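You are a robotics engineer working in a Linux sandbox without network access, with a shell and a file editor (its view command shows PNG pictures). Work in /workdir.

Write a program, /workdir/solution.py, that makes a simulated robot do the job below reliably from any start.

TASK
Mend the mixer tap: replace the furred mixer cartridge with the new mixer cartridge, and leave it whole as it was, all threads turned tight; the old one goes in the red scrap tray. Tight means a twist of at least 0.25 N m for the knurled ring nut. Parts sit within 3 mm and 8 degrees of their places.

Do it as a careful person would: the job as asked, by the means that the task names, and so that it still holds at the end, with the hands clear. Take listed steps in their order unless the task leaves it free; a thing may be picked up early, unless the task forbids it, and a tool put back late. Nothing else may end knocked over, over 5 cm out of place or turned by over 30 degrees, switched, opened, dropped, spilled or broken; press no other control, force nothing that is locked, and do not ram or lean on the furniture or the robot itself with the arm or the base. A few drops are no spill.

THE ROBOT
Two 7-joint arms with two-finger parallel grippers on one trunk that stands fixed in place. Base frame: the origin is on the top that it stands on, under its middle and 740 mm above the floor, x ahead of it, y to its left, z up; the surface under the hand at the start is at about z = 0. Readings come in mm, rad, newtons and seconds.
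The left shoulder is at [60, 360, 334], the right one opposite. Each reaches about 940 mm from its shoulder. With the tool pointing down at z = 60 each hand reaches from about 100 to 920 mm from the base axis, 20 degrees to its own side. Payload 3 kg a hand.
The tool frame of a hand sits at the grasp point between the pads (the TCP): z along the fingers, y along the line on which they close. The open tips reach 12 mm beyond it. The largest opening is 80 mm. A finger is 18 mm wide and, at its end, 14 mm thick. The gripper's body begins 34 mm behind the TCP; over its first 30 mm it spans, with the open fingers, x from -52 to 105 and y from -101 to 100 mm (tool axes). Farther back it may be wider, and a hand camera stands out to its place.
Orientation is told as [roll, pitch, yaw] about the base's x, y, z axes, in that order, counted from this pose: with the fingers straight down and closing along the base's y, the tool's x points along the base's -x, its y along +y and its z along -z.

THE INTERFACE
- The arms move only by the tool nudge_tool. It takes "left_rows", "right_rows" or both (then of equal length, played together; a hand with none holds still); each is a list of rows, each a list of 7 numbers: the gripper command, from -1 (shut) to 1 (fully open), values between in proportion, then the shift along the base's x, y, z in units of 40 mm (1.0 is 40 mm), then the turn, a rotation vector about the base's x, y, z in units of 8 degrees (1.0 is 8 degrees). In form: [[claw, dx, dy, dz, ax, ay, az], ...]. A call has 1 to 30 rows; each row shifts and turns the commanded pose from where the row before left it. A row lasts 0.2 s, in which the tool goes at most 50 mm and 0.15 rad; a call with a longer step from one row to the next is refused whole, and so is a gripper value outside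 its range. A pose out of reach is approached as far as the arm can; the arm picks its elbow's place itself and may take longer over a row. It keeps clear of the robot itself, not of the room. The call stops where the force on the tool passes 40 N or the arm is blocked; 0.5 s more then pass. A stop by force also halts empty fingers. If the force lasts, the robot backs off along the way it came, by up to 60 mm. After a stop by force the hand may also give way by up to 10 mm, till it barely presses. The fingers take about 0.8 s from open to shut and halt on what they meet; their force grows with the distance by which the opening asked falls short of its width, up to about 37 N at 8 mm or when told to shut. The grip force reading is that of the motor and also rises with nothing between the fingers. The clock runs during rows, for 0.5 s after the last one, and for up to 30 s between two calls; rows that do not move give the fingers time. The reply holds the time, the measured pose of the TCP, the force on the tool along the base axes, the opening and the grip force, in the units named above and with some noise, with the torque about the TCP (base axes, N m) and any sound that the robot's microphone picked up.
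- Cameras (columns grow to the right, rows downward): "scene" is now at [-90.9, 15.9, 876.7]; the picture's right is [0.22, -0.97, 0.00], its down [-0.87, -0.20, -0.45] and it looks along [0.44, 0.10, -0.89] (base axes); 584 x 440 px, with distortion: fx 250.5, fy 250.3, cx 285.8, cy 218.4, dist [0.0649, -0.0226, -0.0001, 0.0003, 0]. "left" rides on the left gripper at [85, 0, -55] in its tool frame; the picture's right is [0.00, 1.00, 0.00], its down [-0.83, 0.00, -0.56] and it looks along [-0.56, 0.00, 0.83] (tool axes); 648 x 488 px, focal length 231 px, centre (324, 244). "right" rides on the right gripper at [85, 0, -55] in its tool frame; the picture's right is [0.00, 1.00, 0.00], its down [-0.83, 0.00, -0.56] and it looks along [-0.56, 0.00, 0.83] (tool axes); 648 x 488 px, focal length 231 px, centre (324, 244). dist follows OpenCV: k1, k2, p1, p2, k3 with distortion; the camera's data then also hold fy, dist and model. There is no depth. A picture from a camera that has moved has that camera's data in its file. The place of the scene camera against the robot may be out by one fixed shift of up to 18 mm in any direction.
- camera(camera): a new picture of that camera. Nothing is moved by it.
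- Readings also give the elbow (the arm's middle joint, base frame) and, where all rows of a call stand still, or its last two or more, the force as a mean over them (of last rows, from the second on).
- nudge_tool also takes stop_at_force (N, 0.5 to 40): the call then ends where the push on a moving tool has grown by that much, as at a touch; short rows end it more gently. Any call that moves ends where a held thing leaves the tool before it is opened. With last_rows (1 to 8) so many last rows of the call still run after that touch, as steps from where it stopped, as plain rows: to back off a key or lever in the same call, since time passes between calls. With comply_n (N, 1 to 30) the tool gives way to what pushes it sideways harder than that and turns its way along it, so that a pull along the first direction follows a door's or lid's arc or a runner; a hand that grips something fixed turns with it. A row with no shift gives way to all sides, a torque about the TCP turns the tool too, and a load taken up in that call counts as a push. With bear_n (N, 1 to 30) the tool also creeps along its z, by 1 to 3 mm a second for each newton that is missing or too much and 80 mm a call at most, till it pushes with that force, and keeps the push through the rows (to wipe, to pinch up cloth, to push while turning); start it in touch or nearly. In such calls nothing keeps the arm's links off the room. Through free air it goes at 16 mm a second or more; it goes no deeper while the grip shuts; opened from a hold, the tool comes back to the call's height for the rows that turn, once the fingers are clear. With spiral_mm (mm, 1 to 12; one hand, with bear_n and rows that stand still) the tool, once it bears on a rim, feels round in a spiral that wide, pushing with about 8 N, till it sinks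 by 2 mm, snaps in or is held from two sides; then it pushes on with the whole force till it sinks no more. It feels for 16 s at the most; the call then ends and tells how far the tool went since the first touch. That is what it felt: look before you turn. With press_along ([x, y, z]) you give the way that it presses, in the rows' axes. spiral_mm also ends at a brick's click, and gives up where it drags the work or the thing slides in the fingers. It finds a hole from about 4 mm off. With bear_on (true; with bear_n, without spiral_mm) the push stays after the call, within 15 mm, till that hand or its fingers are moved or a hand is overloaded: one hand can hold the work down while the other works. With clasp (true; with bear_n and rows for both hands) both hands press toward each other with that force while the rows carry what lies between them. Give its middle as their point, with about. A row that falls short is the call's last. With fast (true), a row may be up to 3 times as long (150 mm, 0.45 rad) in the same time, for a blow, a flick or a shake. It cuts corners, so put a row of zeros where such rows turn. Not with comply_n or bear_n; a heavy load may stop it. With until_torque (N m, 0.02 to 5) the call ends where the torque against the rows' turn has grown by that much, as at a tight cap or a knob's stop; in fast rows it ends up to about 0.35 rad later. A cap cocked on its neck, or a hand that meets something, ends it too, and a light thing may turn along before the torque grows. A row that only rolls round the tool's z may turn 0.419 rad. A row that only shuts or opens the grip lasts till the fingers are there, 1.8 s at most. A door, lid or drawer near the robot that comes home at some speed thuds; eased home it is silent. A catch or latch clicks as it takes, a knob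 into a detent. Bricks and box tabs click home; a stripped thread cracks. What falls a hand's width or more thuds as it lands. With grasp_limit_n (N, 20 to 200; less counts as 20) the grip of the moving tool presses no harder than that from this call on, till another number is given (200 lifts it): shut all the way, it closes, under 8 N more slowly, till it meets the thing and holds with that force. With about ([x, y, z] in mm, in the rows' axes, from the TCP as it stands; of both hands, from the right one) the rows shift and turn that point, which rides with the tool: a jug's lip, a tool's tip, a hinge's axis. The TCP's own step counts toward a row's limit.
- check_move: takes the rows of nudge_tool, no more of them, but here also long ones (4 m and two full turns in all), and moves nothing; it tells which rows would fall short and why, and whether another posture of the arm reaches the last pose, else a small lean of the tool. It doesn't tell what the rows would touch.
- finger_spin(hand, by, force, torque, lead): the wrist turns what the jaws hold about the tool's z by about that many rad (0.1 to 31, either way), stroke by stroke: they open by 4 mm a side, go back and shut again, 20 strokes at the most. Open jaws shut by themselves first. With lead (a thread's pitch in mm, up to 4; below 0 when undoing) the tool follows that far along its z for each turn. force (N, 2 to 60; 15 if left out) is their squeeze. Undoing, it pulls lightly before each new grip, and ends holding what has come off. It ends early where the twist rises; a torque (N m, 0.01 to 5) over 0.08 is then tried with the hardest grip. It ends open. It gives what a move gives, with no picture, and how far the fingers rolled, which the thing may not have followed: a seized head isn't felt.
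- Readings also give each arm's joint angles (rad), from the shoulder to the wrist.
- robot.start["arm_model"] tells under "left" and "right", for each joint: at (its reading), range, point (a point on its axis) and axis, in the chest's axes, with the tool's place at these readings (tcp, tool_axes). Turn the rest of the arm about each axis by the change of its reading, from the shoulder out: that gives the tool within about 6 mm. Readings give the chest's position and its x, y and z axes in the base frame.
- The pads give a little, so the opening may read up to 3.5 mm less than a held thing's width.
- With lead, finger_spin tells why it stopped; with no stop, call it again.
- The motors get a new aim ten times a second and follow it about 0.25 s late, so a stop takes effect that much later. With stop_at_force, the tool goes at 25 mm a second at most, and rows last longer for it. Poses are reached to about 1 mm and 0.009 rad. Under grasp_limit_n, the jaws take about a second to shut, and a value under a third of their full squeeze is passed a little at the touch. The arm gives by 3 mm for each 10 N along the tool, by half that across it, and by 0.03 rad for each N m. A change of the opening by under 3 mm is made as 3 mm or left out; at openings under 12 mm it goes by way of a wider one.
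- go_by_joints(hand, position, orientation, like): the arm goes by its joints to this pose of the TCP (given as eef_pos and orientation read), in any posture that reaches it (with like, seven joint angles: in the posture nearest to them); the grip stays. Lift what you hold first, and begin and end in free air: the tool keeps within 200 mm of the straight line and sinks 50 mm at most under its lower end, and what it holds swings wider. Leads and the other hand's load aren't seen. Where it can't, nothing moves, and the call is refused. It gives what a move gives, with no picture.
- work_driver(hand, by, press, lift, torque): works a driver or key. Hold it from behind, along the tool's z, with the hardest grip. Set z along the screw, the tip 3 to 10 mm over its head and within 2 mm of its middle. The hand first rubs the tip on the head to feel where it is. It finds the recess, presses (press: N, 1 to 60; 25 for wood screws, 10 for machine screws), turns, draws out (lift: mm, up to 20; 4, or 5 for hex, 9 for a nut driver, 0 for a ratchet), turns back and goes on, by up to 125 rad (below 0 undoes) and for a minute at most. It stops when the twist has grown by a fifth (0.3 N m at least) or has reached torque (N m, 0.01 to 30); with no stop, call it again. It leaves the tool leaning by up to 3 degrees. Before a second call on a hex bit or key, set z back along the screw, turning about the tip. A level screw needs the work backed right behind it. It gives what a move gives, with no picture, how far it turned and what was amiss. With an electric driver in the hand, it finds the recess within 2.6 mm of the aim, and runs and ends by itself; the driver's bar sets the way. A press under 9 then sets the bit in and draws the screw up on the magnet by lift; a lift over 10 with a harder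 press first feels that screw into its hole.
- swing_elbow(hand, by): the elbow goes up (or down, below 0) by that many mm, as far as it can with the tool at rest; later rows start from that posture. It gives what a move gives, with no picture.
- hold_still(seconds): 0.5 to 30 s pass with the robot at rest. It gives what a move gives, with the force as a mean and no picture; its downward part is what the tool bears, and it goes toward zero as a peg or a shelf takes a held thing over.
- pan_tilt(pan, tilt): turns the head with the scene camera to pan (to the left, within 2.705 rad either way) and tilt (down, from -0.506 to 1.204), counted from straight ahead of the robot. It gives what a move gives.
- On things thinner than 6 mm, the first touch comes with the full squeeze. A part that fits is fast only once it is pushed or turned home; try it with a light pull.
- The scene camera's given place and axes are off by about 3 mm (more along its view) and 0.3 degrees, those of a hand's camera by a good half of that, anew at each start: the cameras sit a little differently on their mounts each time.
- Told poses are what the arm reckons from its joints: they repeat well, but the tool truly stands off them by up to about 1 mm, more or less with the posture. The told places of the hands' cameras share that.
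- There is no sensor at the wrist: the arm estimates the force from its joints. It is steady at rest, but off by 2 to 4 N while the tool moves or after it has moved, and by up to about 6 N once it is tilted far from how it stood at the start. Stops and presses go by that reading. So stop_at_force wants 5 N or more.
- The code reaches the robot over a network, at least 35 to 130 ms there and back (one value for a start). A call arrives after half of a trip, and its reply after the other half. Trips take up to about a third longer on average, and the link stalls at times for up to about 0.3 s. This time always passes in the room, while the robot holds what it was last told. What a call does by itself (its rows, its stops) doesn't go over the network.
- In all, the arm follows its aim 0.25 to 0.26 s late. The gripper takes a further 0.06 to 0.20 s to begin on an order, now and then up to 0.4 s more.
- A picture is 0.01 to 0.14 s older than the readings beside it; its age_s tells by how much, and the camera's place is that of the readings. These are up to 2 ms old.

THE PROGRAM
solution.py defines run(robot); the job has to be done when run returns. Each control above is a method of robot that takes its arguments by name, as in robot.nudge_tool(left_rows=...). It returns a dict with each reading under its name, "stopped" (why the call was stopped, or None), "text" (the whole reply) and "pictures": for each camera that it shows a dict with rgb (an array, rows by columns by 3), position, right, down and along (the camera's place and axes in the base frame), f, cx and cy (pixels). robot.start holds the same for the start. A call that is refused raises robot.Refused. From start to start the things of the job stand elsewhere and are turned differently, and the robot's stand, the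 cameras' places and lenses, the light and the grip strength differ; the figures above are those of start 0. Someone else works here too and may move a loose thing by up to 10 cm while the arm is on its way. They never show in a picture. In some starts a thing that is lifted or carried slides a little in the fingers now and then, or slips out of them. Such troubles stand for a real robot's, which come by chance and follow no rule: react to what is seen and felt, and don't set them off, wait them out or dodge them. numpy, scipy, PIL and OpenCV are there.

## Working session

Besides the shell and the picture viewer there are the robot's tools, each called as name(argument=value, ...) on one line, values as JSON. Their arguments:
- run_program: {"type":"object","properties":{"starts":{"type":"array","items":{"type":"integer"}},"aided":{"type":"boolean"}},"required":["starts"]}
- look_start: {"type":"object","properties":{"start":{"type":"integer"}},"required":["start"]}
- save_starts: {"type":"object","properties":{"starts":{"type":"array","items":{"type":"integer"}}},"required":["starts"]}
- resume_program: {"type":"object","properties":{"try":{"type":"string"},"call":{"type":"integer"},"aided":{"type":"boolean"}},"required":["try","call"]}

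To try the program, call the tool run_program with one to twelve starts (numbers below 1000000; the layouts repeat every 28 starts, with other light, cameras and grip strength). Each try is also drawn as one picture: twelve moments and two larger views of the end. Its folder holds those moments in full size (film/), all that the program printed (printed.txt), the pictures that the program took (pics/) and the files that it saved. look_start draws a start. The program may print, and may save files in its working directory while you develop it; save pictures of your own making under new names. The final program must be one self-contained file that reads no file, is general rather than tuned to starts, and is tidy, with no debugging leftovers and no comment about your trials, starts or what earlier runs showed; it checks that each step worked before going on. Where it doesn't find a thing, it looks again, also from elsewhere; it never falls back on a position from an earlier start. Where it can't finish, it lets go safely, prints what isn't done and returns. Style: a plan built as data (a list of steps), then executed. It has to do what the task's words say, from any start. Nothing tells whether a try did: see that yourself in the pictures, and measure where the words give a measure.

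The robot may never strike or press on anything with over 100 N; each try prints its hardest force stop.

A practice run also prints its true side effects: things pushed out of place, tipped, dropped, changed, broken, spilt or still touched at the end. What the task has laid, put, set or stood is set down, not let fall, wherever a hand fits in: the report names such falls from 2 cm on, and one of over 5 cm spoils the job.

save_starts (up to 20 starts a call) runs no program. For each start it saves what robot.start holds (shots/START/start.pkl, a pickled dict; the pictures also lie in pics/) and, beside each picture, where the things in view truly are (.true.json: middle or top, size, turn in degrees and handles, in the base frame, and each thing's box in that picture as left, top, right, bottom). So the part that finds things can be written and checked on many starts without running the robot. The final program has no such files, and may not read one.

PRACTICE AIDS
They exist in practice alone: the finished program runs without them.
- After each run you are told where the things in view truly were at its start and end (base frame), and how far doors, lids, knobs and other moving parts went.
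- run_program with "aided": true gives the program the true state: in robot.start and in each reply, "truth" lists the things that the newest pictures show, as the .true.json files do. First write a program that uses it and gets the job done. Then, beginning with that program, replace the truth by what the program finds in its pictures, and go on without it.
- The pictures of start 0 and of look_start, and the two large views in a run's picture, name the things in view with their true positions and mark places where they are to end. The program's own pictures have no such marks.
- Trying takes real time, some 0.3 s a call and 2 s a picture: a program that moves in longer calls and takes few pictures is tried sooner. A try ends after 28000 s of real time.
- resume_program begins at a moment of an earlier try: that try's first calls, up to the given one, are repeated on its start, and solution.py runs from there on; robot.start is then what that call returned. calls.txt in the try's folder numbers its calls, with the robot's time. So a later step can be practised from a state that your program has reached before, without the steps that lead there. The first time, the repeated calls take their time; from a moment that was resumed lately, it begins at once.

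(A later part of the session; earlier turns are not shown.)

```bash
cd /workdir; cat src/b1_things.py src/b2_vision.py
```

```text
# --------------------------------------------------------------------------------- things
# An edge is a row of four vectors: a point, the tangent and the normals of its two faces.

def unit(angle, slope=0.0):
    angle = np.asarray(angle, float)
    return np.stack([np.cos(angle) * np.cos(slope), np.sin(angle) * np.cos(slope),
                     np.sin(slope) + 0 * angle], -1)


def circle(radius, z, count=12, centre=(0, 0)):
    return radius * unit(np.arange(count) * 2 * np.pi / count) + (*centre, z)


def rim(radius, z, slopes=(0, 90), centre=(0, 0)):
    """A level circular edge between two faces whose normals have these slopes."""
    count = int(10 + 2.2 * radius)
    angles = np.arange(count) * 2 * np.pi / count
    return np.stack([circle(radius, z, count, centre), unit(angles + np.pi / 2)]
                    + [unit(angles, slope * DEG) for slope in slopes], 1)


def ridge(start, end, normals, spacing=2.5):
    """A straight edge."""
    along = np.subtract(end, start)
    count = int(np.linalg.norm(along) / spacing) + 1
    points = start + along * (np.arange(count)[:, None] + 0.5) / count
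    return np.array([[point, along / np.linalg.norm(along), *normals] for point in points])


def square(half, z, slopes=(0, 90), corner=0.5, spacing=2.5):
    """The level edges of a square, without its corners."""
    side = ridge((half, corner - half, z), (half, half - corner, z),
                 [unit(0, slope * DEG) for slope in slopes], spacing)
    return np.concatenate([side @ spin(2, k * np.pi / 2).T for k in range(4)])


def wall(radius, low, high):
    """A cylinder's side: it shows an edge only where it is seen grazingly."""
    return np.concatenate([
        ridge(radius * unit(angle) + (0, 0, low), radius * unit(angle) + (0, 0, high),
              unit([angle - 6 * DEG, angle + 6 * DEG]), 3.5)
        for angle in np.arange(0, 360, 12) * DEG])


def post(half, low, high):
    """The upright edges of a square bar."""
    corner = ridge((half, half, low), (half, half, high), unit([0, np.pi / 2]))
    return np.concatenate([corner @ spin(2, k * np.pi / 2).T for k in range(4)])


def slab(centre, half, rounding, spacing=4.0):
    """The outline of a level slab whose upper and lower edges are rounded."""
    edges, core = [], np.subtract(half, rounding)
    for slope in np.arange(-82.5, 90, 15) * DEG:
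        for angle in np.arange(4) * np.pi / 2:
            middle = centre + core * (unit(angle) + (0, 0, np.sign(slope))) + rounding * unit(angle, slope)
            reach = (core - 2) * unit(angle + np.pi / 2)
            normals = [unit(angle, slope + side * 7.5 * DEG) for side in (-1, 1)]
            edges.append(ridge(middle - reach, middle + reach, normals, spacing))
    return np.concatenate(edges)


def handle_edges():
    edges = slab((43, 0, 17.8), (40, 10.9, 3.4), 1.8, 2.5) @ spin(1, -10 * DEG).T
    return edges[edges[:, 0, 0] > 25]


def grid(xs, ys, z):
    return np.array([(x, y, z) for x in xs for y in ys], float)


def on_leaflet(*places):
    """Points of the leaflet's face, given across from its middle and up from its lower edge."""
    return np.array([(95 - up * np.sin(30 * DEG), across, up * np.cos(30 * DEG))
                     for across, up in places])


@dataclass
class Thing:
    """What a thing takes up and looks like."""
    blocks: list
    spots: list  # (colour, points); 'no' before a colour means any other
    edges: list = ()
    period: float = 2 * np.pi  # the turn after which it looks the same; 0 if it is round
    colour: str = None  # if given, only borders of this colour count as its edges
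    grain: float = 5.0  # the step in which it is searched for

    def __post_init__(self):
        self.edges = np.concatenate(self.edges) if self.edges else None


@dataclass(kw_only=True)
class Part(Thing):
    """A part of the tap: also how it is held and how it goes on."""
    balls: list
    top: float  # its height on its axis
    width: float  # between the fingers
    grip_height: float
    waist: tuple  # the height and width at which it is taken from the side
    sides: tuple = tuple(range(0, 360, 20))  # where the hand's camera may be, in degrees
    lies: tuple = ((180, 0), (90, 0))  # its roll and pitch when it has fallen over, in degrees
    tipping: float = 48.0  # how far the hand leans to stand it up from its side, in degrees
    seat: float  # the height of its underside on the tap
    mouth: float  # the same where it first meets the tap
    push: float  # the force that takes it home


ABOVE, BELOW = (75, 105), (-75, -105)  # the faces of an edge that shows from that side only
ROLLED = ((90, 0), (90, 30), (90, 60))
STEM_EDGES = [square(4.9, 79, spacing=1.5), post(4.9, 54, 78)]
CARTRIDGE = dict(
    blocks=[column(20, 42), column(8, 79)], balls=beads((0, 0, 16), (0, 0, 40), 23, 2),
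    edges=STEM_EDGES + [rim(17.3, 0.7, (0, -90)), wall(17.5, 3, 35), rim(16.9, 38.1),
                        rim(12.2, 38.1, (0, -90)), wall(12, 40, 51), rim(12.1, 52.1)],
    period=np.pi / 2, top=79, width=9.6, grip_height=67, waist=(52, 23.8), sides=(0, 90, 180, 270),
    lies=ROLLED, tipping=72, seat=75, mouth=105, push=6)
LUG_ROOT = np.array([(17.5, y, z) for y in (-1, 1) for z in (27, 29, 31)])
STACK = ('old cartridge', 'nut', 'shroud', 'ring', 'lever')  # the parts on the tap, from below
ON_STEM = ('ring', 'lever')  # those with a square hole
THINGS = {
    'tap': Thing(
        [block((10, 0, 7), (75, 75, 7)), column(28, 105), block((70, 0, 65), (50, 17, 18))],
        spots=[('green', grid(range(-55, 80, 22), (-64, -48), 14)),
               ('green', grid(range(-55, 80, 22), (48, 64), 14)),
               ('no green', np.concatenate([grid(range(-55, 80, 26), (-88, 88), 7),
                                            grid((-78, 98), range(-60, 61, 24), 7)])),
               ('no green', grid(range(40, 81, 10), (-6, 6), 75)),
               ('no table', grid(range(85, 116, 10), (-6, 6), 75))],
        edges=[slab((10, 0, 7), (75, 75, 7), 3)], colour='green', grain=14),
    'scrap tray': Thing(
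        [block(62 * unit(k * np.pi / 2) + (0, 0, 15), ((3, 65, 15), (65, 3, 15))[k % 2]) for k in range(4)],
        spots=[('red', square(55, 25, spacing=20)[:, 0]), ('red', circle(25, 4)),
               ('no red', square(78, 30, spacing=20)[:, 0])],
        edges=[square(65, 29, (-5, 75), corner=14, spacing=3)], period=np.pi / 2, colour='red', grain=16),
    'leaflet': Thing(
        [block((19, 0, 132), (3, 210, 153), pitch=-30 * DEG),
         block((-76, 0, 120), (3, 210, 122), pitch=9 * DEG), block((-10, 0, 60), (50, 210, 60))],
        spots=[('green', on_leaflet((-160, 172), (-125, 183), (48, 40), (75, 52), (138, 92),
                                    (160, 93), (185, 92), (138, 42), (160, 41), (185, 42))),
               ('red', on_leaflet((-153, 77), (-117, 128))),
               ('brass', on_leaflet((35, 203), (65, 203))),
               ('white', on_leaflet((30, 290), (100, 290), (170, 290), (-185, 230), (-118, 225),
                                    (-80, 215), (-12, 215), (112, 225), (115, 170), (-190, 85),
                                    (-118, 80), (-15, 80), (15, 120), (88, 110), (150, 15)))],
        grain=20),
    'old cartridge': Part(
        spots=[(colour, np.concatenate([circle(10, z, 6) for z in (8, 20, 32)]))
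               for colour in ('no table', 'no blue')], **CARTRIDGE),
    'new cartridge': Part(
        spots=[('blue', np.concatenate([circle(11, z, 6) for z in (5, 12, 19)])),
               ('no blue', circle(32, 18)), ('no blue', circle(3, 74))], **CARTRIDGE),
    'nut': Part(
        [column(25, 18)], balls=[(0, 0, 12, 26)],
        spots=[('brass', circle(19, 17.5)), ('no brass', circle(38, 9))],
        edges=[rim(23.9, 17.5), rim(13.15, 17.5, (180, 90)), rim(24.1, 0.5, (0, -90)),
               wall(24.3, 2, 15), rim(21, 0, BELOW), rim(13.15, 14.5, BELOW)],
        period=0, top=17.5, width=48.2, grip_height=18, waist=(9, 48.2), seat=99, mouth=114, push=4),
    'shroud': Part(
        [column(28, 31)], balls=[(0, 0, 16, 31)], spots=[],
        edges=[rim(27.4, 31), rim(13.4, 31, (180, 90)), rim(27.5, 0.5, (0, -90)), wall(27.5, 2, 29),
               rim(25.3, 0, BELOW), rim(13.4, 29.5, BELOW)],
        period=0, top=31, width=54.6, grip_height=29, waist=(16, 54.6), seat=93, mouth=117, push=22),
    'ring': Part(
        [column(12, 10)], balls=[(0, 0, 5, 14)],
        spots=[('red', circle(9.5, 10)), ('no red', circle(21, 5))],
        edges=[rim(11.9, 10), square(5.3, 10, (180, 90), spacing=1.5), rim(11.9, 0, (0, -90)),
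               wall(12, 1, 9), square(5.3, 0, BELOW, spacing=1.5)],
        period=np.pi / 2, grain=4, lies=ROLLED, top=10, width=22.8, grip_height=13, waist=(5, 22.8), seat=127, mouth=154, push=22),
    'lever': Part(
        [column(24, 30), block((50, 0, 26), (30, 11, 10))],
        balls=[(0, 0, 15, 27), (45, 0, 23, 14), (70, 0, 29, 14)],
        spots=[('no table', grid(range(30, 76, 9), (-5, 5), 28))],
        edges=[rim(21, 27.8, (45, 90)), rim(24, 24.8, (0, 45)), wall(24, 2, 23), handle_edges(),
               rim(23.8, 0.3, (0, -90)), rim(13, 0, BELOW), square(5.3, 5.5, BELOW, spacing=1.5)]
        + [rim(2.8, 27.8, ABOVE, (-4, y)) for y in (-8, 8)],
        top=28, width=47.6, grip_height=17, waist=(6, 47.6),
        sides=(0, 20, 38, 142, 160, 180, 200, 218, 322, 340), lies=((180, -4.5), (90, 9), (-90, 9)),
        seat=132, mouth=154, push=10),
}


# --------------------------------------------------------------------------------- vision

def ramp(values, low, high):
    return np.clip((values - low) / (high - low), 0, 1)


class View:
    """One picture with its camera's pose, as maps of colours and edges."""

    def __init__(self, picture, mount, arms=(), whites=None):
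        self.arms = arms  # blocks that stand for the arms in the picture
        self.told = pose(*picture['position'])
        self.told[:3, :3] = np.column_stack([picture[key] for key in ('right', 'down', 'along')])
        self.frame = self.told @ mount
        self.focal = np.array([picture['f'], picture.get('fy', picture['f'])])
        self.centre = np.array([picture['cx'], picture['cy']]) - 0.5
        self.distortion = picture.get('dist')
        self.light = np.log(np.asarray(picture['rgb'], np.float32) + 8)
        self.size = np.array(self.light.shape[1::-1])
        self.glare = np.median(picture['rgb'], -1) > 248
        # The robot's own white shell sets the white balance: the palm fills a hand picture's foot.
        shell = (self.light[-20:].reshape(-1, 3) if whites is None
                 else self.sample(self.light, self.project(whites)))
        self.light -= np.median(shell, 0)
        self.cache = {}

    def project(self, points, frame=None):
        frame = self.frame if frame is None else frame
        local = (points - frame[:3, 3]) @ frame[:3, :3]
        flat = np.clip(local[..., :2] / np.maximum(local[..., 2:], 1e-3), -30, 30)
        if self.distortion is not None:
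            k1, k2, p1, p2, k3 = self.distortion
            x, y = flat[..., :1], flat[..., 1:]
            r2 = np.minimum(x * x + y * y, 2.5)
            flat = (flat * (1 + r2 * (k1 + r2 * (k2 + r2 * k3)) + 2 * (p1 * y + p2 * x))
                    + r2 * (p2, p1))
        return flat * self.focal + self.centre

    def shows(self, pixels):
        return ((pixels > 1) & (pixels < self.size - 2)).all(-1)

    def sample(self, image, pixels):
        columns, rows = np.moveaxis(np.clip(np.rint(pixels), 0, self.size - 1).astype(int), -1, 0)
        return image[rows, columns]

    def smooth_sample(self, image, pixels):
        return map_coordinates(image, np.moveaxis(pixels[..., ::-1], -1, 0), order=1, mode='nearest')

    def in_sight(self, points, blocks):
        """Which points are in the picture and not behind one of the blocks."""
        hidden = np.zeros(self.glare.shape, np.uint8)
        for frame, half, radius in blocks:
            corners = carry(frame, (np.array(list(np.ndindex(2, 2, 2))) * 2 - 1) * (half + radius))
            cv2.fillConvexPoly(hidden, cv2.convexHull(self.project(corners).astype(np.int32)), 1)
        pixels = self.project(points)
        return self.shows(pixels) & (self.sample(hidden, pixels) == 0)

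    def has(self, colour, points):
        return self.sample(self.layer(colour), self.project(points))

    def layer(self, name, blur=0.0):
        """A map of how much each pixel has a colour, or (complex) of the edges' directions."""
        if (name, blur) not in self.cache:
            if blur:
                sharp = self.layer(name)
                channels = sharp.view(np.float32).reshape(*sharp.shape, -1)
                blurred = cv2.GaussianBlur(channels, (0, 0), blur)
                self.cache[name, blur] = blurred.view(sharp.dtype).reshape(sharp.shape)
            else:
                self.cache[name, blur] = self.edge_map() if name == 'edges' else self.colour(name)
        return self.cache[name, blur]

    def colour(self, name):
        if name.startswith('no '):
            return 1 - self.layer(name[3:])
        red, green, blue = np.moveaxis(cv2.GaussianBlur(self.light, (0, 0), 0.7), -1, 0)
        warm, cold = red - green, blue - green
        return {
            'green': ramp(-warm, 0.08, 0.16) * ramp(-cold, -0.08, 0.02),
            'red': ramp(warm, 0.25, 0.45) * ramp(cold, -0.5, -0.35) * ramp(-cold, -0.35, -0.2),
            'blue': ramp(cold, 0.2, 0.4) * ramp(-warm, 0.0, 0.12),
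            'brass': ramp(-cold, 0.3, 0.5) * ramp(-warm, -0.6, -0.45),
            'white': ramp(-np.hypot(warm, cold), -0.13, -0.07) * ramp(green, -0.7, -0.4),
            'table': np.maximum(ramp(-np.hypot(warm - 0.05, cold + 0.14), -0.12, -0.08)
                                * ramp(green, -1.0, -0.7), self.glare),
        }[name].astype(np.float32)

    def edge_map(self):
        soft = cv2.GaussianBlur(self.light, (0, 0), 0.8)
        slope = (cv2.Sobel(soft, -1, 1, 0) + 1j * cv2.Sobel(soft, -1, 0, 1)) / 8
        strength = (np.abs(slope) ** 2).mean(-1)
        return ((slope ** 2).mean(-1) / (strength + 0.02 ** 2)).astype(np.complex64)

    def outline(self, edges, place):
        """The points of a thing's edges that face the camera, their pixels and pixel normals."""
        eye = carry(np.linalg.inv(place), self.frame[:3, 3]) - edges[:, 0]
        first, second = ((edges[:, k] * eye).sum(1) > 0 for k in (2, 3))
        sharp = (edges[:, 2] * edges[:, 3]).sum(1) < 0.9
        edges = edges[(first != second) | (first & sharp)]
        pixels = self.project(carry(place, edges[:, 0]))
        along = self.project(carry(place, edges[:, 0] + edges[:, 1])) - pixels
        normals = along[:, ::-1] * (1, -1) / (np.linalg.norm(along, axis=1, keepdims=True) + 1e-9)
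        shown = self.shows(pixels)
        return edges[shown], pixels[shown], normals[shown]

    def edge_matches(self, edges, place, reach, inside=None):
        """Where, within `reach` pixels across each edge, the picture has an edge; and how clear."""
        edges, pixels, normals = self.outline(edges, place)
        offsets = np.arange(-reach - 1, reach + 1.1, 0.5)
        probes = pixels[:, None] + offsets[:, None] * normals[:, None]
        sideways = (normals[:, ::-1] * (1, -1))[:, None]
        profile = np.stack([np.mean([self.smooth_sample(channel, probes + k * sideways)
                                     for k in (-1, 0, 1)], 0)
                            for channel in np.moveaxis(np.exp(self.light / 2), -1, 0)], -1)
        rise = np.linalg.norm(profile[:, 2:] - profile[:, :-2], axis=-1)
        rise /= profile[:, 1:-1].mean((1, 2))[:, None]
        offsets, probes = offsets[1:-1], probes[:, 1:-1]
        appeal = rise * np.exp(-(offsets / (1.5 * reach)) ** 2)
        if inside:
            before, after = (self.smooth_sample(self.layer(inside), probes + k * normals[:, None])
                             for k in (-3, 3))
            appeal *= np.abs(before - after) > 0.6
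        appeal[:, 1:-1] *= (rise[:, 1:-1] >= rise[:, 2:]) & (rise[:, 1:-1] > rise[:, :-2])
        rows, best = np.arange(len(edges)), appeal[:, 1:-1].argmax(1) + 1
        low, peak, high = (rise[rows, best + k] for k in (-1, 0, 1))
        shift = offsets[best] + 0.25 * np.clip((high - low) / (2 * peak - low - high + 1e-9), -1, 1)
        clear = ramp(appeal[rows, best], 0.02, 0.07)
        return edges[:, 0], pixels + shift[:, None] * normals, normals, clear


def fit_edges(views, edges, place, freedom, reaches=(5, 3, 2, 1.5), inside=None, mount=None):
    """Move a thing's pose till its edges lie on those of the pictures.

    `freedom` is how far each shift and turn in base axes may be off; `mount` is the same
    for the camera's seat, which is then corrected too. Returns the pose, the camera's correction
    and the share of the edges that were found.
    """
    spread = np.r_[freedom, np.zeros(6) if mount is None else mount]
    free, values = spread > 0, np.zeros(12)

    def misses(guess, matches):
        values[free] = guess * spread[free]
        moved, seat = stepped(place, values[:6]), twisted(values[6:])
        return np.concatenate([
            ((view.project(carry(moved, points), frame @ seat) - found) * normals).sum(1)
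            for view, frame, (points, found, normals, _) in zip(views, frames, matches)])

    frames, guess = [view.frame for view in views], np.zeros(free.sum())
    for reach in reaches:
        matches = [view.edge_matches(edges, stepped(place, values[:6]), reach, inside)
                   for view in views]
        clear = np.concatenate([match[3] for match in matches])
        if clear.sum() < 8:
            return place, np.eye(4), 0.0
        scale = reach / 4

        def residuals(trial):
            miss = misses(trial, matches) / scale
            return np.r_[np.sign(miss) * np.sqrt(clear * np.log1p(miss ** 2)), trial]

        guess = least_squares(residuals, guess, max_nfev=12).x
        miss = misses(guess, matches)
        for view, frame in zip(views, frames):
            view.frame = frame @ twisted(values[6:])
    return stepped(place, values[:6]), twisted(values[6:]), np.mean(clear * (np.abs(miss) < 0.8))


def best_fit(views, edges, starts, freedom, reaches=(5, 3, 2, 1.5), inside=None):
    """Fit from several starting poses, the first being the likeliest; return pose and quality."""
    fits = [fit_edges(views, edges, start, freedom, reaches, inside) for start in starts]
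    return max(enumerate(fits), key=lambda item: item[1][2] + 0.03 * (item[0] == 0))[1][::2]


def likeness(view, thing, base, guesses, step, outline):
    """How well a thing matches a picture at each guess (x, y, heading); 1 is perfect."""
    def pixels_of(points):
        points = carry(base, points)
        turned = (points[:, 0] + 1j * points[:, 1]) * np.exp(1j * guesses[:, 2:])
        return view.project(np.stack([turned.real + guesses[:, :1], turned.imag + guesses[:, 1:2],
                                      points[:, 2] + 0 * turned.real], -1))

    depth = view.frame[2, 3] * 1.2
    blur = round(0.35 * step * view.focal[0] / depth, 1)
    scores = []
    for colour, points in thing.spots:
        pixels = pixels_of(points)
        scores.append((view.sample(view.layer(colour, blur), pixels) * view.shows(pixels)).mean(1))
    if outline is not None:
        pixels = pixels_of(outline[:, 0])
        along = (pixels_of(outline[:, 0] + outline[:, 1]) - pixels) @ (1, 1j)
        direction = -np.conj(along) ** 2 / (np.abs(along) ** 2 + 1e-9)
        match = (view.sample(view.layer('edges', blur), pixels) * direction).real
        scores += [np.maximum((match * view.shows(pixels)).mean(1) * 1.5, 0)] * 2
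    return np.prod(np.add(scores, 0.05) / 1.05, 0) ** (1 / len(scores))


def search(views, thing, near, extent, sweep, edges=False, allowed=None):
    """The pose at which a thing best matches the pictures, and how well it does.

    It is looked for within a square round the pose `near`, and turned by up to `sweep` either way.
    """
    size = max(np.linalg.norm(half[:2]) + radius + np.linalg.norm(frame[:2, 3])
               for frame, half, radius in thing.blocks)
    step = thing.grain * (1 if edges or thing.grain > 10 else 2)
    turn = min(2 * step / size, 0.5) if sweep else 0.0
    span = np.arange(-extent, extent + step / 2, step)
    headings = np.arange(turn / 2 - sweep, sweep, turn) if turn else [0.0]
    guesses = np.stack(np.meshgrid(near[0, 3] + span, near[1, 3] + span, headings), -1).reshape(-1, 3)
    if allowed is not None:
        guesses = guesses[allowed(guesses[:, :2])]
    base, outlines = pose(*-near[:2, 3]) @ near, [None] * len(views)
    if edges:
        upper = thing.edges[(thing.edges[:, 2:] @ base[2, :3]).max(1) > 0.5]
        outlines = [upper if sweep or extent > 60 else view.outline(thing.edges, near)[0] for view in views]
        outlines = [outline[::len(outline) // 50 + 1] if len(outline) else upper for outline in outlines]
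    moves = np.unique((np.array(list(np.ndindex(3, 3, 3))) - 1) * (1, 1, turn > 0), axis=0)
    for _ in range(4):
        scores = np.concatenate([
            np.mean([likeness(view, thing, base, chunk, step, outline)
                     for view, outline in zip(views, outlines)], 0)
            for chunk in np.array_split(guesses, len(guesses) // 20000 + 1)])
        order = np.argsort(-scores)[:150 if sweep or extent > 60 else 8]
        (x, y, heading), score = guesses[order[0]], scores[order[0]]
        step, turn = step / 2, turn / 2
        guesses = (guesses[order, None] + moves * (step, step, turn)).reshape(-1, 3)
        guesses = np.unique(guesses.round(4), axis=0)
    return pose(x, y, 0, heading) @ base, score
```

```bash
cd /workdir; cat src/c_rig.py src/d_bench.py
```

```text
# --------------------------------------------------------------------------------- motion

ROBOT_MARGIN, ROOM_MARGIN, TRAVEL_MARGIN = 4.0, 15.0, 20.0
CLUTTER_HEIGHT, UNSEEN_HEIGHT = 45.0, 420.0
SWEEP_STEP = 8 * DEG
SMALL_STEP = (1.5, 1.5, 1.5, DEG, DEG, DEG)  # below this the joints stick and then overshoot


@dataclass
class Stance:
    """A way to come straight down to a thing: the grasp and the postures from there upward."""
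    hand: str
    hold: np.ndarray
    rise: float
    line: np.ndarray
    merit: float
    blocks: list  # what has to be kept clear of on that line
    load: np.ndarray


class Rig:
    """The robot's readings and moves, and the places of the things that it has to avoid."""

    def __init__(self, robot):
        self.robot, self.reading = robot, robot.start
        self.opening = {hand: 80.0 for hand in HANDS}
        self.at = {}
        self.astray = {}  # parts that have to be looked for, and where they were last
        self.held = self.holder = self.in_hand = self.held_width = None
        self.aim, self.missed = None, []  # the tool pose last aimed at, and those that failed

    def call(self, control, **arguments):
        """Make a move; tell why it was stopped, if it was."""
        self.reading = getattr(self.robot, control)(**arguments)
        if self.held and self.width(self.holder) < self.held_width - 5:
            name, self.held = self.held, None
            self.astray[name] = self.tool(self.holder) @ self.in_hand
            raise Failure(f'the {name} has left the fingers')
        return self.reading['stopped']

    def tool(self, hand):
        result = pose(*self.reading[hand + '_eef_pos'])
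        turn = Rotation.from_euler('xyz', self.reading[hand + '_orientation'])
        result[:3, :3] = turn.as_matrix() @ ZERO_ORIENTATION
        return result

    def joints(self, hand):
        return np.array(self.reading[hand + '_joint angles'], float)

    def force(self, hand):
        return np.array(self.reading[hand + '_contact_force'], float)

    def twist(self, hand):
        return self.reading[hand + '_moment'][2]

    def width(self, hand):
        return self.reading[hand + '_grip_width']

    def rows(self, hand, step, pace):
        step = np.r_[step, np.zeros(6 - len(step))]
        count = max(np.linalg.norm(step[:3]) / pace, np.linalg.norm(step[3:]) / 0.14)
        count = int(count) + 1
        row = np.r_[self.opening[hand] / 40 - 1, step[:3] / 40, step[3:] / (8 * DEG)]
        row[1:] /= count
        return [row.tolist()] * count

    def step(self, hand, step, pace=20.0, **options):
        """Shift and turn the tool's aim, by `pace` mm a row at most."""
        rows = self.rows(hand, step, pace)
        for first in range(0, len(rows), 30):
            stopped = self.call('nudge_tool', **{hand + '_rows': rows[first:first + 30]}, **options)
            if stopped:
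                return stopped
        return None

    def push_on(self, hand, step, pace=20.0):
        """Make a step that nothing should stop."""
        if self.step(hand, step, pace):
            raise Failure(f'the {hand} arm was stopped: {self.reading["stopped"]}')

    def move(self, hand, target, within=2.0):
        """Go straight to a pose in free air, correcting what the arm falls short."""
        for _ in range(4):
            error = difference(self.tool(hand), target)
            if np.linalg.norm(error * (1, 1, 0.5, 60, 60, 20)) < within:
                return
            self.push_on(hand, error * np.where(np.abs(error) < SMALL_STEP, 0.6, 1))
        if np.linalg.norm(difference(self.tool(hand), target)[:3]) > within + 3:
            raise Failure(f'the {hand} hand does not get where it should')

    def feel(self, hand, height, force=7.0):
        """Go straight up or down to a height, or till a touch; tell how far short the tool is."""
        for _ in range(4):
            before = self.tool(hand)[2, 3]
            stopped = self.step(hand, (0, 0, height - before), 4, stop_at_force=force)
            if not stopped or abs(self.tool(hand)[2, 3] - before) < 0.7:
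                break
        return abs(height - self.tool(hand)[2, 3])

    def grip(self, hand, opening):
        self.opening[hand] = float(np.clip(opening, 0, 80))
        if self.step(hand, np.zeros(3)):
            self.step(hand, np.zeros(3))

    def blocks(self, ignore=()):
        return ROOM + [item for name, place in self.at.items() if name not in ignore
                       for item in placed(place, THINGS[name].blocks)]

    def load(self, hand, opening=None):
        """Balls that cover the fingers and what they hold, in the tool's frame."""
        half = (self.width(hand) if opening is None else opening) / 2
        balls = [(0, side * (half + out), z, radius) for side in (1, -1)
                 for out, z, radius in ((7, 1, 10), (22, -20, 16))]
        if self.held and hand == self.holder:
            cover = np.array(THINGS[self.held].balls)
            balls += list(np.c_[carry(self.in_hand, cover[:, :3]), cover[:, 3]])
        return np.array(balls, float)

    @staticmethod
    def slack(hand, joints, blocks, load, other_joints=None):
        """How much more room than they need the postures have; the load needs no margin."""
        centres, radii = arm_balls(hand, joints, load)
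        links = len(radii) - len(load)
        height = (centres[..., 2] - radii)[:, SHOULDER_BALLS:links].min(1)
        room = block_gap(blocks, centres, radii + ROOM_MARGIN * (np.arange(len(radii)) < links))
        return np.min([robot_gap(hand, centres, radii, other_joints) - ROBOT_MARGIN, room, height - 8], 0)

    def best_rest(self, hand, line):
        """The rest posture of the other arm that leaves this arm most room, and that room."""
        idle = self.joints(OTHER[hand])
        choices = np.vstack([idle, REST_POSTURES])
        centres, radii = arm_balls(hand, line)
        gaps = ball_gap(centres.reshape(1, -1, 3), np.tile(radii, len(line)),
                        *arm_balls(OTHER[hand], choices)) - ARM_BERTH - ROBOT_MARGIN
        effort = np.abs(choices - idle).max(1)
        best = np.argmax(np.minimum(gaps, 45) - 5 * effort - 8 * (effort > 0))
        return choices[best], gaps[best]

    def stances(self, place, options, rise, ignore=(), opening=80.0, keep=5):
        """Stances at a place, best first, from options (hand, grasp, bonus)."""
        def merit(hand, joints, slack):
            effort = 2 * np.abs(joints - self.joints(hand)).max(1)
            return np.minimum(slack, 35) + 2 * np.minimum(slack - 16, 0) - awkwardness(joints) - effort

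        blocks, ranked, found = self.blocks(ignore), [], []
        loads = {hand: self.load(hand, opening) for hand in HANDS}
        for hand, hold, bonus in options:
            joints = postures(hand, place @ hold)
            if not len(joints):
                continue
            bonus -= 40 * sum(alike(missed, place @ hold) for missed in self.missed)
            joints = joints[np.argsort(awkwardness(joints))[:120:3]]
            slack = self.slack(hand, joints, blocks, loads[hand])
            merits, unused = merit(hand, joints, slack) + bonus, slack > 0
            for k in np.argsort(-merits):
                if unused[k]:
                    ranked.append((merits[k], bonus, hand, hold, joints[k]))
                    unused &= np.abs(joints - joints[k]).max(1) > 0.7
        for best, bonus, hand, hold, joints in sorted(ranked, key=lambda item: -item[0])[:12 * keep]:
            if sum(stance.merit > best - 3 for stance in found) >= keep:
                break
            line = follow(hand, joints, (0, 0, rise, 0, 0, 0), 4)
            if alike(tool_pose(hand, line[-1]), raised(place @ hold, rise), 1) and joint_room(line).min() > 0.08:
                slack = np.minimum(self.slack(hand, line, blocks, loads[hand]), self.best_rest(hand, line)[1])
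                if slack.min() > 0:
                    worth = merit(hand, line, slack).min() + bonus
                    found.append(Stance(hand, hold, rise, line, worth, blocks, loads[hand]))
        return sorted(found, key=lambda stance: -stance.merit)[:keep]

    def sweep(self, hand, joints, limit, ignore=(), other_joints=None):
        """How far the hand can turn about the upright each way, and the postures on the way."""
        blocks, ends, passed = self.blocks(ignore), [], [joints[None]]
        for sign in (-1, 1):
            count = int(limit / SWEEP_STEP + 0.01)
            way = follow(hand, joints, (0, 0, 0, 0, 0, sign * count * SWEEP_STEP), count)[1:]
            free = ((self.slack(hand, way, blocks, self.load(hand), other_joints) > 0)
                    & (joint_room(way) > 0.12))
            count = np.cumprod(free).sum()
            ends.append(sign * count * SWEEP_STEP)
            passed.append(way[:count])
        return ends, np.concatenate(passed)

    def leeway(self, hand, goal):
        """A function that tells what room postures have to spare on the way to a goal.

        Near both ends it asks for no more room than these have.
        """
        start, idle = self.joints(hand), self.joints(OTHER[hand])
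        floor = block((0, 0, 0), (2000, 2000, CLUTTER_HEIGHT if self.at else UNSEEN_HEIGHT))
        blocks, load = self.blocks(), self.load(hand) + (0, 0, 0, 8)

        def spare(joints):
            centres, radii = arm_balls(hand, joints, load)
            height = block_gap([floor], centres[:, INNER_BALLS:], radii[INNER_BALLS:]) - ROOM_MARGIN
            return np.c_[self.slack(hand, joints, blocks, load, idle), height] - TRAVEL_MARGIN

        ends = np.array([start, goal])
        lack, wrists = np.maximum(0, 4 - spare(ends)), link_frames(hand, ends)[1][:, 5:]

        def eased(joints):
            away = np.linalg.norm(link_frames(hand, joints)[1][:, None, 5:] - wrists, axis=-1).max(-1)
            return (spare(joints) + (lack * ramp(-away, -260, -100)[..., None]).max(1)).min(1)

        return eased

    def leads_down(self, stance, joints):
        """Whether the tool can go down from a posture at the top of a stance."""
        line = follow(stance.hand, joints, (0, 0, -stance.rise, 0, 0, 0), 4)
        slack = self.slack(stance.hand, line, stance.blocks, stance.load, self.joints(OTHER[stance.hand]))
        return slack.min() > 0 and awkwardness(line).max() < awkwardness(stance.line).max() + 22

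    def straight_way(self, stance):
        """A level and a sloping step that carry the tool to the top of a stance, or none."""
        hand, goal = stance.hand, stance.line[-1]
        leeway, direct = self.leeway(hand, goal), difference(self.tool(hand), tool_pose(hand, goal))
        angle = np.linalg.norm(direct[3:])
        other_way = np.r_[direct[:3], direct[3:] * (1 - 2 * np.pi / max(angle, 1.0))]
        for share, whole in product((0, 0.5, 1), (direct, other_way)[:1 + (angle > 1)]):
            level = share * whole * (1, 1, 0, 1, 1, 1)
            legs = [leg for leg in (level, whole - level)[::-1 if whole[2] > 0 else 1] if leg.any()]
            way = self.joints(hand)[None]
            for leg in legs:
                way = np.vstack([way, follow(hand, way[-1], leg, len(self.rows(hand, leg, 25)))[1:]])
            if (np.abs(np.diff(way, axis=0)).max(initial=0) < 0.4 and joint_room(way).min() > 0.08
                    and leeway(way).min() > 0 and self.leads_down(stance, way[-1])):
                return legs
        return []

    def glide(self, hand, start, end):
        """Go by the joints between two postures, in pieces along which the tool runs straight.

        Tells whether the arm has kept to the postures asked for.
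        """
        line = np.linspace(start, end, 11)
        way = link_frames(hand, line)[1][:, -1]
        if (np.linalg.norm(way - np.linspace(way[0], way[-1], 11), axis=1).max() > 110
                or way[:, 2].min() < min(way[0, 2], way[-1, 2]) - 30):
            middle = line[3 + np.minimum(np.abs(line[3:8, 1]), 0.15).argmax()]
            return self.glide(hand, start, middle) and self.glide(hand, middle, end)
        target = tool_pose(hand, end)
        angles = Rotation.from_matrix(target[:3, :3] @ ZERO_ORIENTATION).as_euler('xyz')
        if self.call('go_by_joints', hand=hand, position=target[:3, 3].tolist(),
                     orientation=angles.tolist(), like=end.tolist()):
            raise Failure(f'the {hand} arm was stopped on its way: {self.reading["stopped"]}')
        return np.abs(self.joints(hand) - end).max() < 0.3

    def travel(self, hand, goal):
        """Bring an arm to a posture round all obstacles; tell whether there was a way."""
        banned = []
        for _ in range(8):
            off = np.diff(link_frames(hand, [self.joints(hand), goal])[1], axis=0)
            if np.abs(off).max() < 25 and abs(self.joints(hand)[6] - goal[6]) < 0.3:
                return True
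            route = find_path(hand, self.joints(hand), goal, self.leeway(hand, goal), banned)
            if route is None:
                return False
            for leg in zip(route, route[1:]):
                try:
                    if not self.glide(hand, *leg):
                        break
                except self.robot.Refused:
                    banned.append(leg)
                    break
        return False

    def rest(self, hand):
        return self.travel(hand, rest_posture(110 * DEG))

    def make_way(self, hand, line):
        """Move the other arm out of the way of this arm's postures, if it is in it."""
        other = OTHER[hand]
        rest = self.best_rest(hand, line)[0]
        return self.travel(other, rest) or self.rest(hand) and self.travel(other, rest)

    def reach(self, stance):
        """Bring an arm to the top of a stance, gently if it carries a part; tell whether it got there."""
        hand, goal = stance.hand, stance.line[-1]
        legs = self.straight_way(stance) if self.held and hand == self.holder else []
        for leg in legs:
            self.push_on(hand, leg)
        if legs and alike(self.tool(hand), tool_pose(hand, goal)) and self.leads_down(stance, self.joints(hand)):
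            return True
        return self.travel(hand, goal) or self.rest(OTHER[hand]) and self.travel(hand, goal)

    def allows(self, hand, step):
        """Whether the robot would make a step in full."""
        rows = self.rows(hand, step, 40)
        return 'short' not in self.robot.check_move(**{hand + '_rows': rows})['text']

    def get_to(self, stance, place):
        """Go to the top of a stance; tell whether the tool is there and can go down."""
        hand, self.aim = stance.hand, place @ stance.hold
        if self.make_way(hand, stance.line) and self.reach(stance):
            self.move(hand, raised(self.aim, stance.rise))
            if self.allows(hand, (0, 0, -stance.rise)):
                return True
        self.missed.append(self.aim)
        return False

    def approach(self, stances, place):
        """Go to the top of the first stance that can be reached, and return it."""
        for stance in stances:
            if self.get_to(stance, place):
                return stance
        raise Failure('no arm can get there')


# ---------------------------------------------------------------------- keeping track of things

CELL = 10.0
CELLS = np.stack(np.meshgrid(np.arange(-500, 900, CELL), np.arange(-750, 750, CELL), 0,
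                             indexing='ij'), -1)[:, :, 0]
WHITE_SHELL = np.array([(60.0, y, z) for y in (-360, 360) for z in range(120, 321, 40)])
LOOKOUTS = [('right', pose(620, -150, 480)), ('left', pose(620, 150, 480)),
            ('right', pose(380, -100, 480, np.pi)), ('left', pose(380, 100, 480, np.pi)),
            ('right', pose(250, -100, 520, -0.5)), ('left', pose(250, 100, 520, 0.5))]
LEAST_LIKENESS, LEAST_FIT = 0.66, 0.35
CAMERA, CAMERA_AXIS = np.array([85.0, 0, -55]), np.array([-0.56, 0, 0.83])  # in the tool's frame
MOUNT_PLAY = (2, 2, 2, 0.004, 0.004, 0.004)


class Bench(Rig):
    """The rig with its cameras: where things are, and which parts are on the tap."""

    def __init__(self, robot):
        super().__init__(robot)
        self.mounts = {camera: np.eye(4) for camera in ('scene', *HANDS)}
        self.mounted, self.lug_seen = [], False
        self.table_top = self.bare = self.scene = None

    def look(self, camera):
        picture = self.robot.camera(camera=camera)['pictures'][camera]
        arms = [block(centre, (0, 0, 0), 0.85 * radius) for hand in HANDS if hand != camera
                for centres, radii in [arm_balls(hand, self.joints(hand))]
                for centre, radius in zip(centres[0], radii)]
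        return View(picture, self.mounts[camera], arms, WHITE_SHELL if camera == 'scene' else None)

    def overview(self):
        """A picture from the head with both arms out of the way."""
        for hand in HANDS + HANDS:
            self.rest(hand)
        self.call('pan_tilt', pan=0.0, tilt=1.204)
        return self.look('scene')

    def lookouts(self):
        """Pictures from the hands, one place high over the table after the other."""
        for hand, place in LOOKOUTS:
            options = [(hand, grasp(0, side * DEG), -abs(side) / 2) for side in (0, -30, 30)]
            try:
                self.approach(self.stances(place, options, 20), place)
            except Failure:
                continue
            yield self.look(hand)

    def map_table(self, view):
        """Note the table top's outline and how far its bare part reaches round each cell."""
        bare = (view.has('table', CELLS) > 0.5) & view.in_sight(CELLS, view.arms)
        bare = cv2.morphologyEx(bare.astype(np.uint8), cv2.MORPH_CLOSE, np.ones((2, 2)))
        bare = cv2.morphologyEx(bare, cv2.MORPH_OPEN, np.ones((5, 5)))
        patches = cv2.connectedComponents(bare)[1]
        bare &= np.isin(patches, patches[np.linalg.norm(CELLS, axis=-1) < 650])
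        if not bare.any():
            raise Failure('the table is not to be seen')
        outline = cv2.convexHull(cv2.findNonZero(bare))
        self.table_top = cv2.dilate(cv2.fillConvexPoly(np.zeros_like(bare), outline, 1), np.ones((9, 9)))
        self.bare = cv2.distanceTransform(bare, cv2.DIST_L2, 5) * CELL

    @staticmethod
    def cells(table, points):
        index = np.rint((points[:, :2] - CELLS[0, 0, :2]) / CELL).astype(int)
        return table[tuple(np.clip(index, 0, np.array(table.shape) - 1).T)]

    def spot(self, name, view):
        """Look for a thing all over the table; tell whether it was found."""
        thing = THINGS[name]
        place, score = search([view], thing, pose(200, 0, 4 * isinstance(thing, Part)), 640,
                              0 if isinstance(thing, Part) else thing.period / 2,
                              allowed=lambda points: self.cells(self.table_top, points) > 0)
        if score > LEAST_LIKENESS:
            self.put_at(name, place)
        return score > LEAST_LIKENESS

    def gauge_head(self):
        """Correct what the head camera has told by how far it was out about the tap's plate."""
        view, told = self.scene
        shift = pose(*(self.at['tap'] @ pose(10) - told.get('tap', pose(1e3)) @ pose(10))[:2, 3])
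        if apart(shift, pose()) < 30:
            self.mounts['scene'] = np.linalg.inv(view.told) @ shift @ view.frame
            view.frame = shift @ view.frame
            self.map_table(view)
            self.at.update({name: shift @ place for name, place in told.items() if name != 'tap'})

    def put_at(self, name, place):
        """Note a thing's pose; the tap takes its parts along."""
        if name == 'tap':
            for part in self.mounted:
                self.at[part] = place @ np.linalg.inv(self.at['tap']) @ self.at[part]
        self.at[name] = place

    def sight(self, name, views, extent=130):
        """Measure a thing anew from a hand's pictures; tell how far it was from where it should be."""
        thing, believed = THINGS[name], self.at[name]
        starts, reaches = [believed], (7, 4, 2, 1.5)
        if extent:
            sweep = np.pi / 4 if name == 'tap' else thing.period / 2
            place = search(views, thing, believed, extent, sweep, edges=not thing.colour)[0]
            starts.append(place)
            reaches = (16,) * bool(thing.colour) + reaches
        if name == 'lever':
            starts += [turned(starts[-1], turn * DEG) for turn in (-4, 4)]
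        freedom = (5, 5, 0, 0, 0, 0.15 * (thing.period > 0 or tilt_of(believed) > 0.5))
        place, quality = best_fit(views, thing.edges, starts, freedom, reaches, thing.colour)
        if quality < LEAST_FIT:
            self.astray[name] = believed
            raise Failure(f'the {name} is not to be seen')
        self.put_at(name, place)
        moved = max(apart(place, believed), 30 * abs(difference(believed, place)[5]))
        if name == 'new cartridge' and self.lug_seen and moved > 10:
            self.lug_seen = False
            raise Failure(f'the {name} has been moved')
        return moved

    def sight_held(self, view):
        """Measure how the held part sits in the fingers; it may have slid down or sagged."""
        part, tool, lever = THINGS[self.held], self.tool(self.holder), self.held == 'lever'
        starts = [raised(tool @ self.in_hand, -slide) @ pose(heading=turn * DEG)
                  for slide in (0, 4, 8, 12) for turn in (0, -4, 4)[:1 + 2 * lever]]
        freedom = (1.5, 1.5, 3, 0.04 * lever, 0.04 * lever, 0.08 * (self.held in ON_STEM))
        place, quality = best_fit([view], part.edges, starts, freedom, (6, 4, 2, 1.5))
        if quality > LEAST_FIT:
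            self.in_hand = np.linalg.inv(tool) @ place

    def sight_stem(self, view):
        """Measure how the cartridge's stem is turned in the tap."""
        name = self.mounted[0]
        place, _, quality = fit_edges([view], np.concatenate(STEM_EDGES), self.at[name],
                                      (1, 1, 1, 0, 0, 0.08), (3, 2, 1.5))
        if quality > LEAST_FIT:
            self.at[name] = self.at[name] @ pose(
                heading=heading_of(place) - heading_of(self.at[name]))

    def look_round(self, hand, limit=56 * DEG):
        """Pictures with the hand turned about the upright as far as it goes, either way."""
        start = self.tool(hand)
        ends = self.sweep(hand, self.joints(hand), limit, (), self.joints(OTHER[hand]))[0]
        views = []
        for angle in (*ends, 0):
            self.move(hand, turned(start, angle))
            views.append(self.look(hand))
        return views

    def view_from(self, place, worth):
        """Take a picture of a place with a hand's camera, from a point of which `worth` thinks well."""
        options = []
        for azimuth, (out, up), aside, lean in product(
                np.arange(12) * 30 * DEG, ((100, 190), (160, 180)), (0, -40, 40), (0, -25, 25)):
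            eye, hold = out * unit(azimuth) + (0, 0, up), grasp(0, azimuth + aside * DEG, lean * DEG)
            hold[:3, 3] = eye - hold[:3, :3] @ CAMERA
            aim = hold[:3, :3] @ CAMERA_AXIS @ ((0, 0, 30) - eye) / np.linalg.norm(eye - (0, 0, 30))
            if aim > 0.88 and hold[2, 3] > 110 and (bonus := worth(eye)) > 0:
                options += [(hand, hold, bonus + 100 * (aim - 1) - abs(lean) / 2) for hand in HANDS]
        return self.look(self.approach(self.stances(place, options, 10), place).hand)

    def find_lug(self):
        """Look at the new cartridge from several sides, and turn its pose so the lug is in front."""
        if self.lug_seen:
            return
        name, views, signs = 'new cartridge', [], np.full(4, np.nan)
        sides = [pose(heading=quarter * np.pi / 2) for quarter in range(4)]

        def faces(side, eye, least):
            ray = carry(np.linalg.inv(side), eye) - LUG_ROOT.mean(0)
            return ray[0] > least * np.linalg.norm(ray)

        for _ in range(5):
            unsure = [side for side, sign in zip(sides, signs) if not sign < 0.25]
            views.append(self.view_from(
                self.at[name], lambda eye: 30 * sum(faces(side, eye, 0.28) for side in unsure)))
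            if self.sight(name, views[-1:]) > 10:
                del views[:-1]
            for k, place in enumerate(self.at[name] @ sides):
                seen = [view.has('no blue', carry(place, LUG_ROOT)).mean() for view in views
                        if faces(place, view.frame[:3, 3], 0.2)]
                signs[k] = np.mean(seen) if seen else np.nan
            blank = signs < 0.25
            if np.sum(signs > 0.65) == 1 or blank.sum() == 3:
                self.at[name] = self.at[name] @ sides[np.argmax(np.nan_to_num(signs, nan=0.5))]
                self.lug_seen = True
                return
        raise Failure('the lug of the new cartridge is not to be seen')
```

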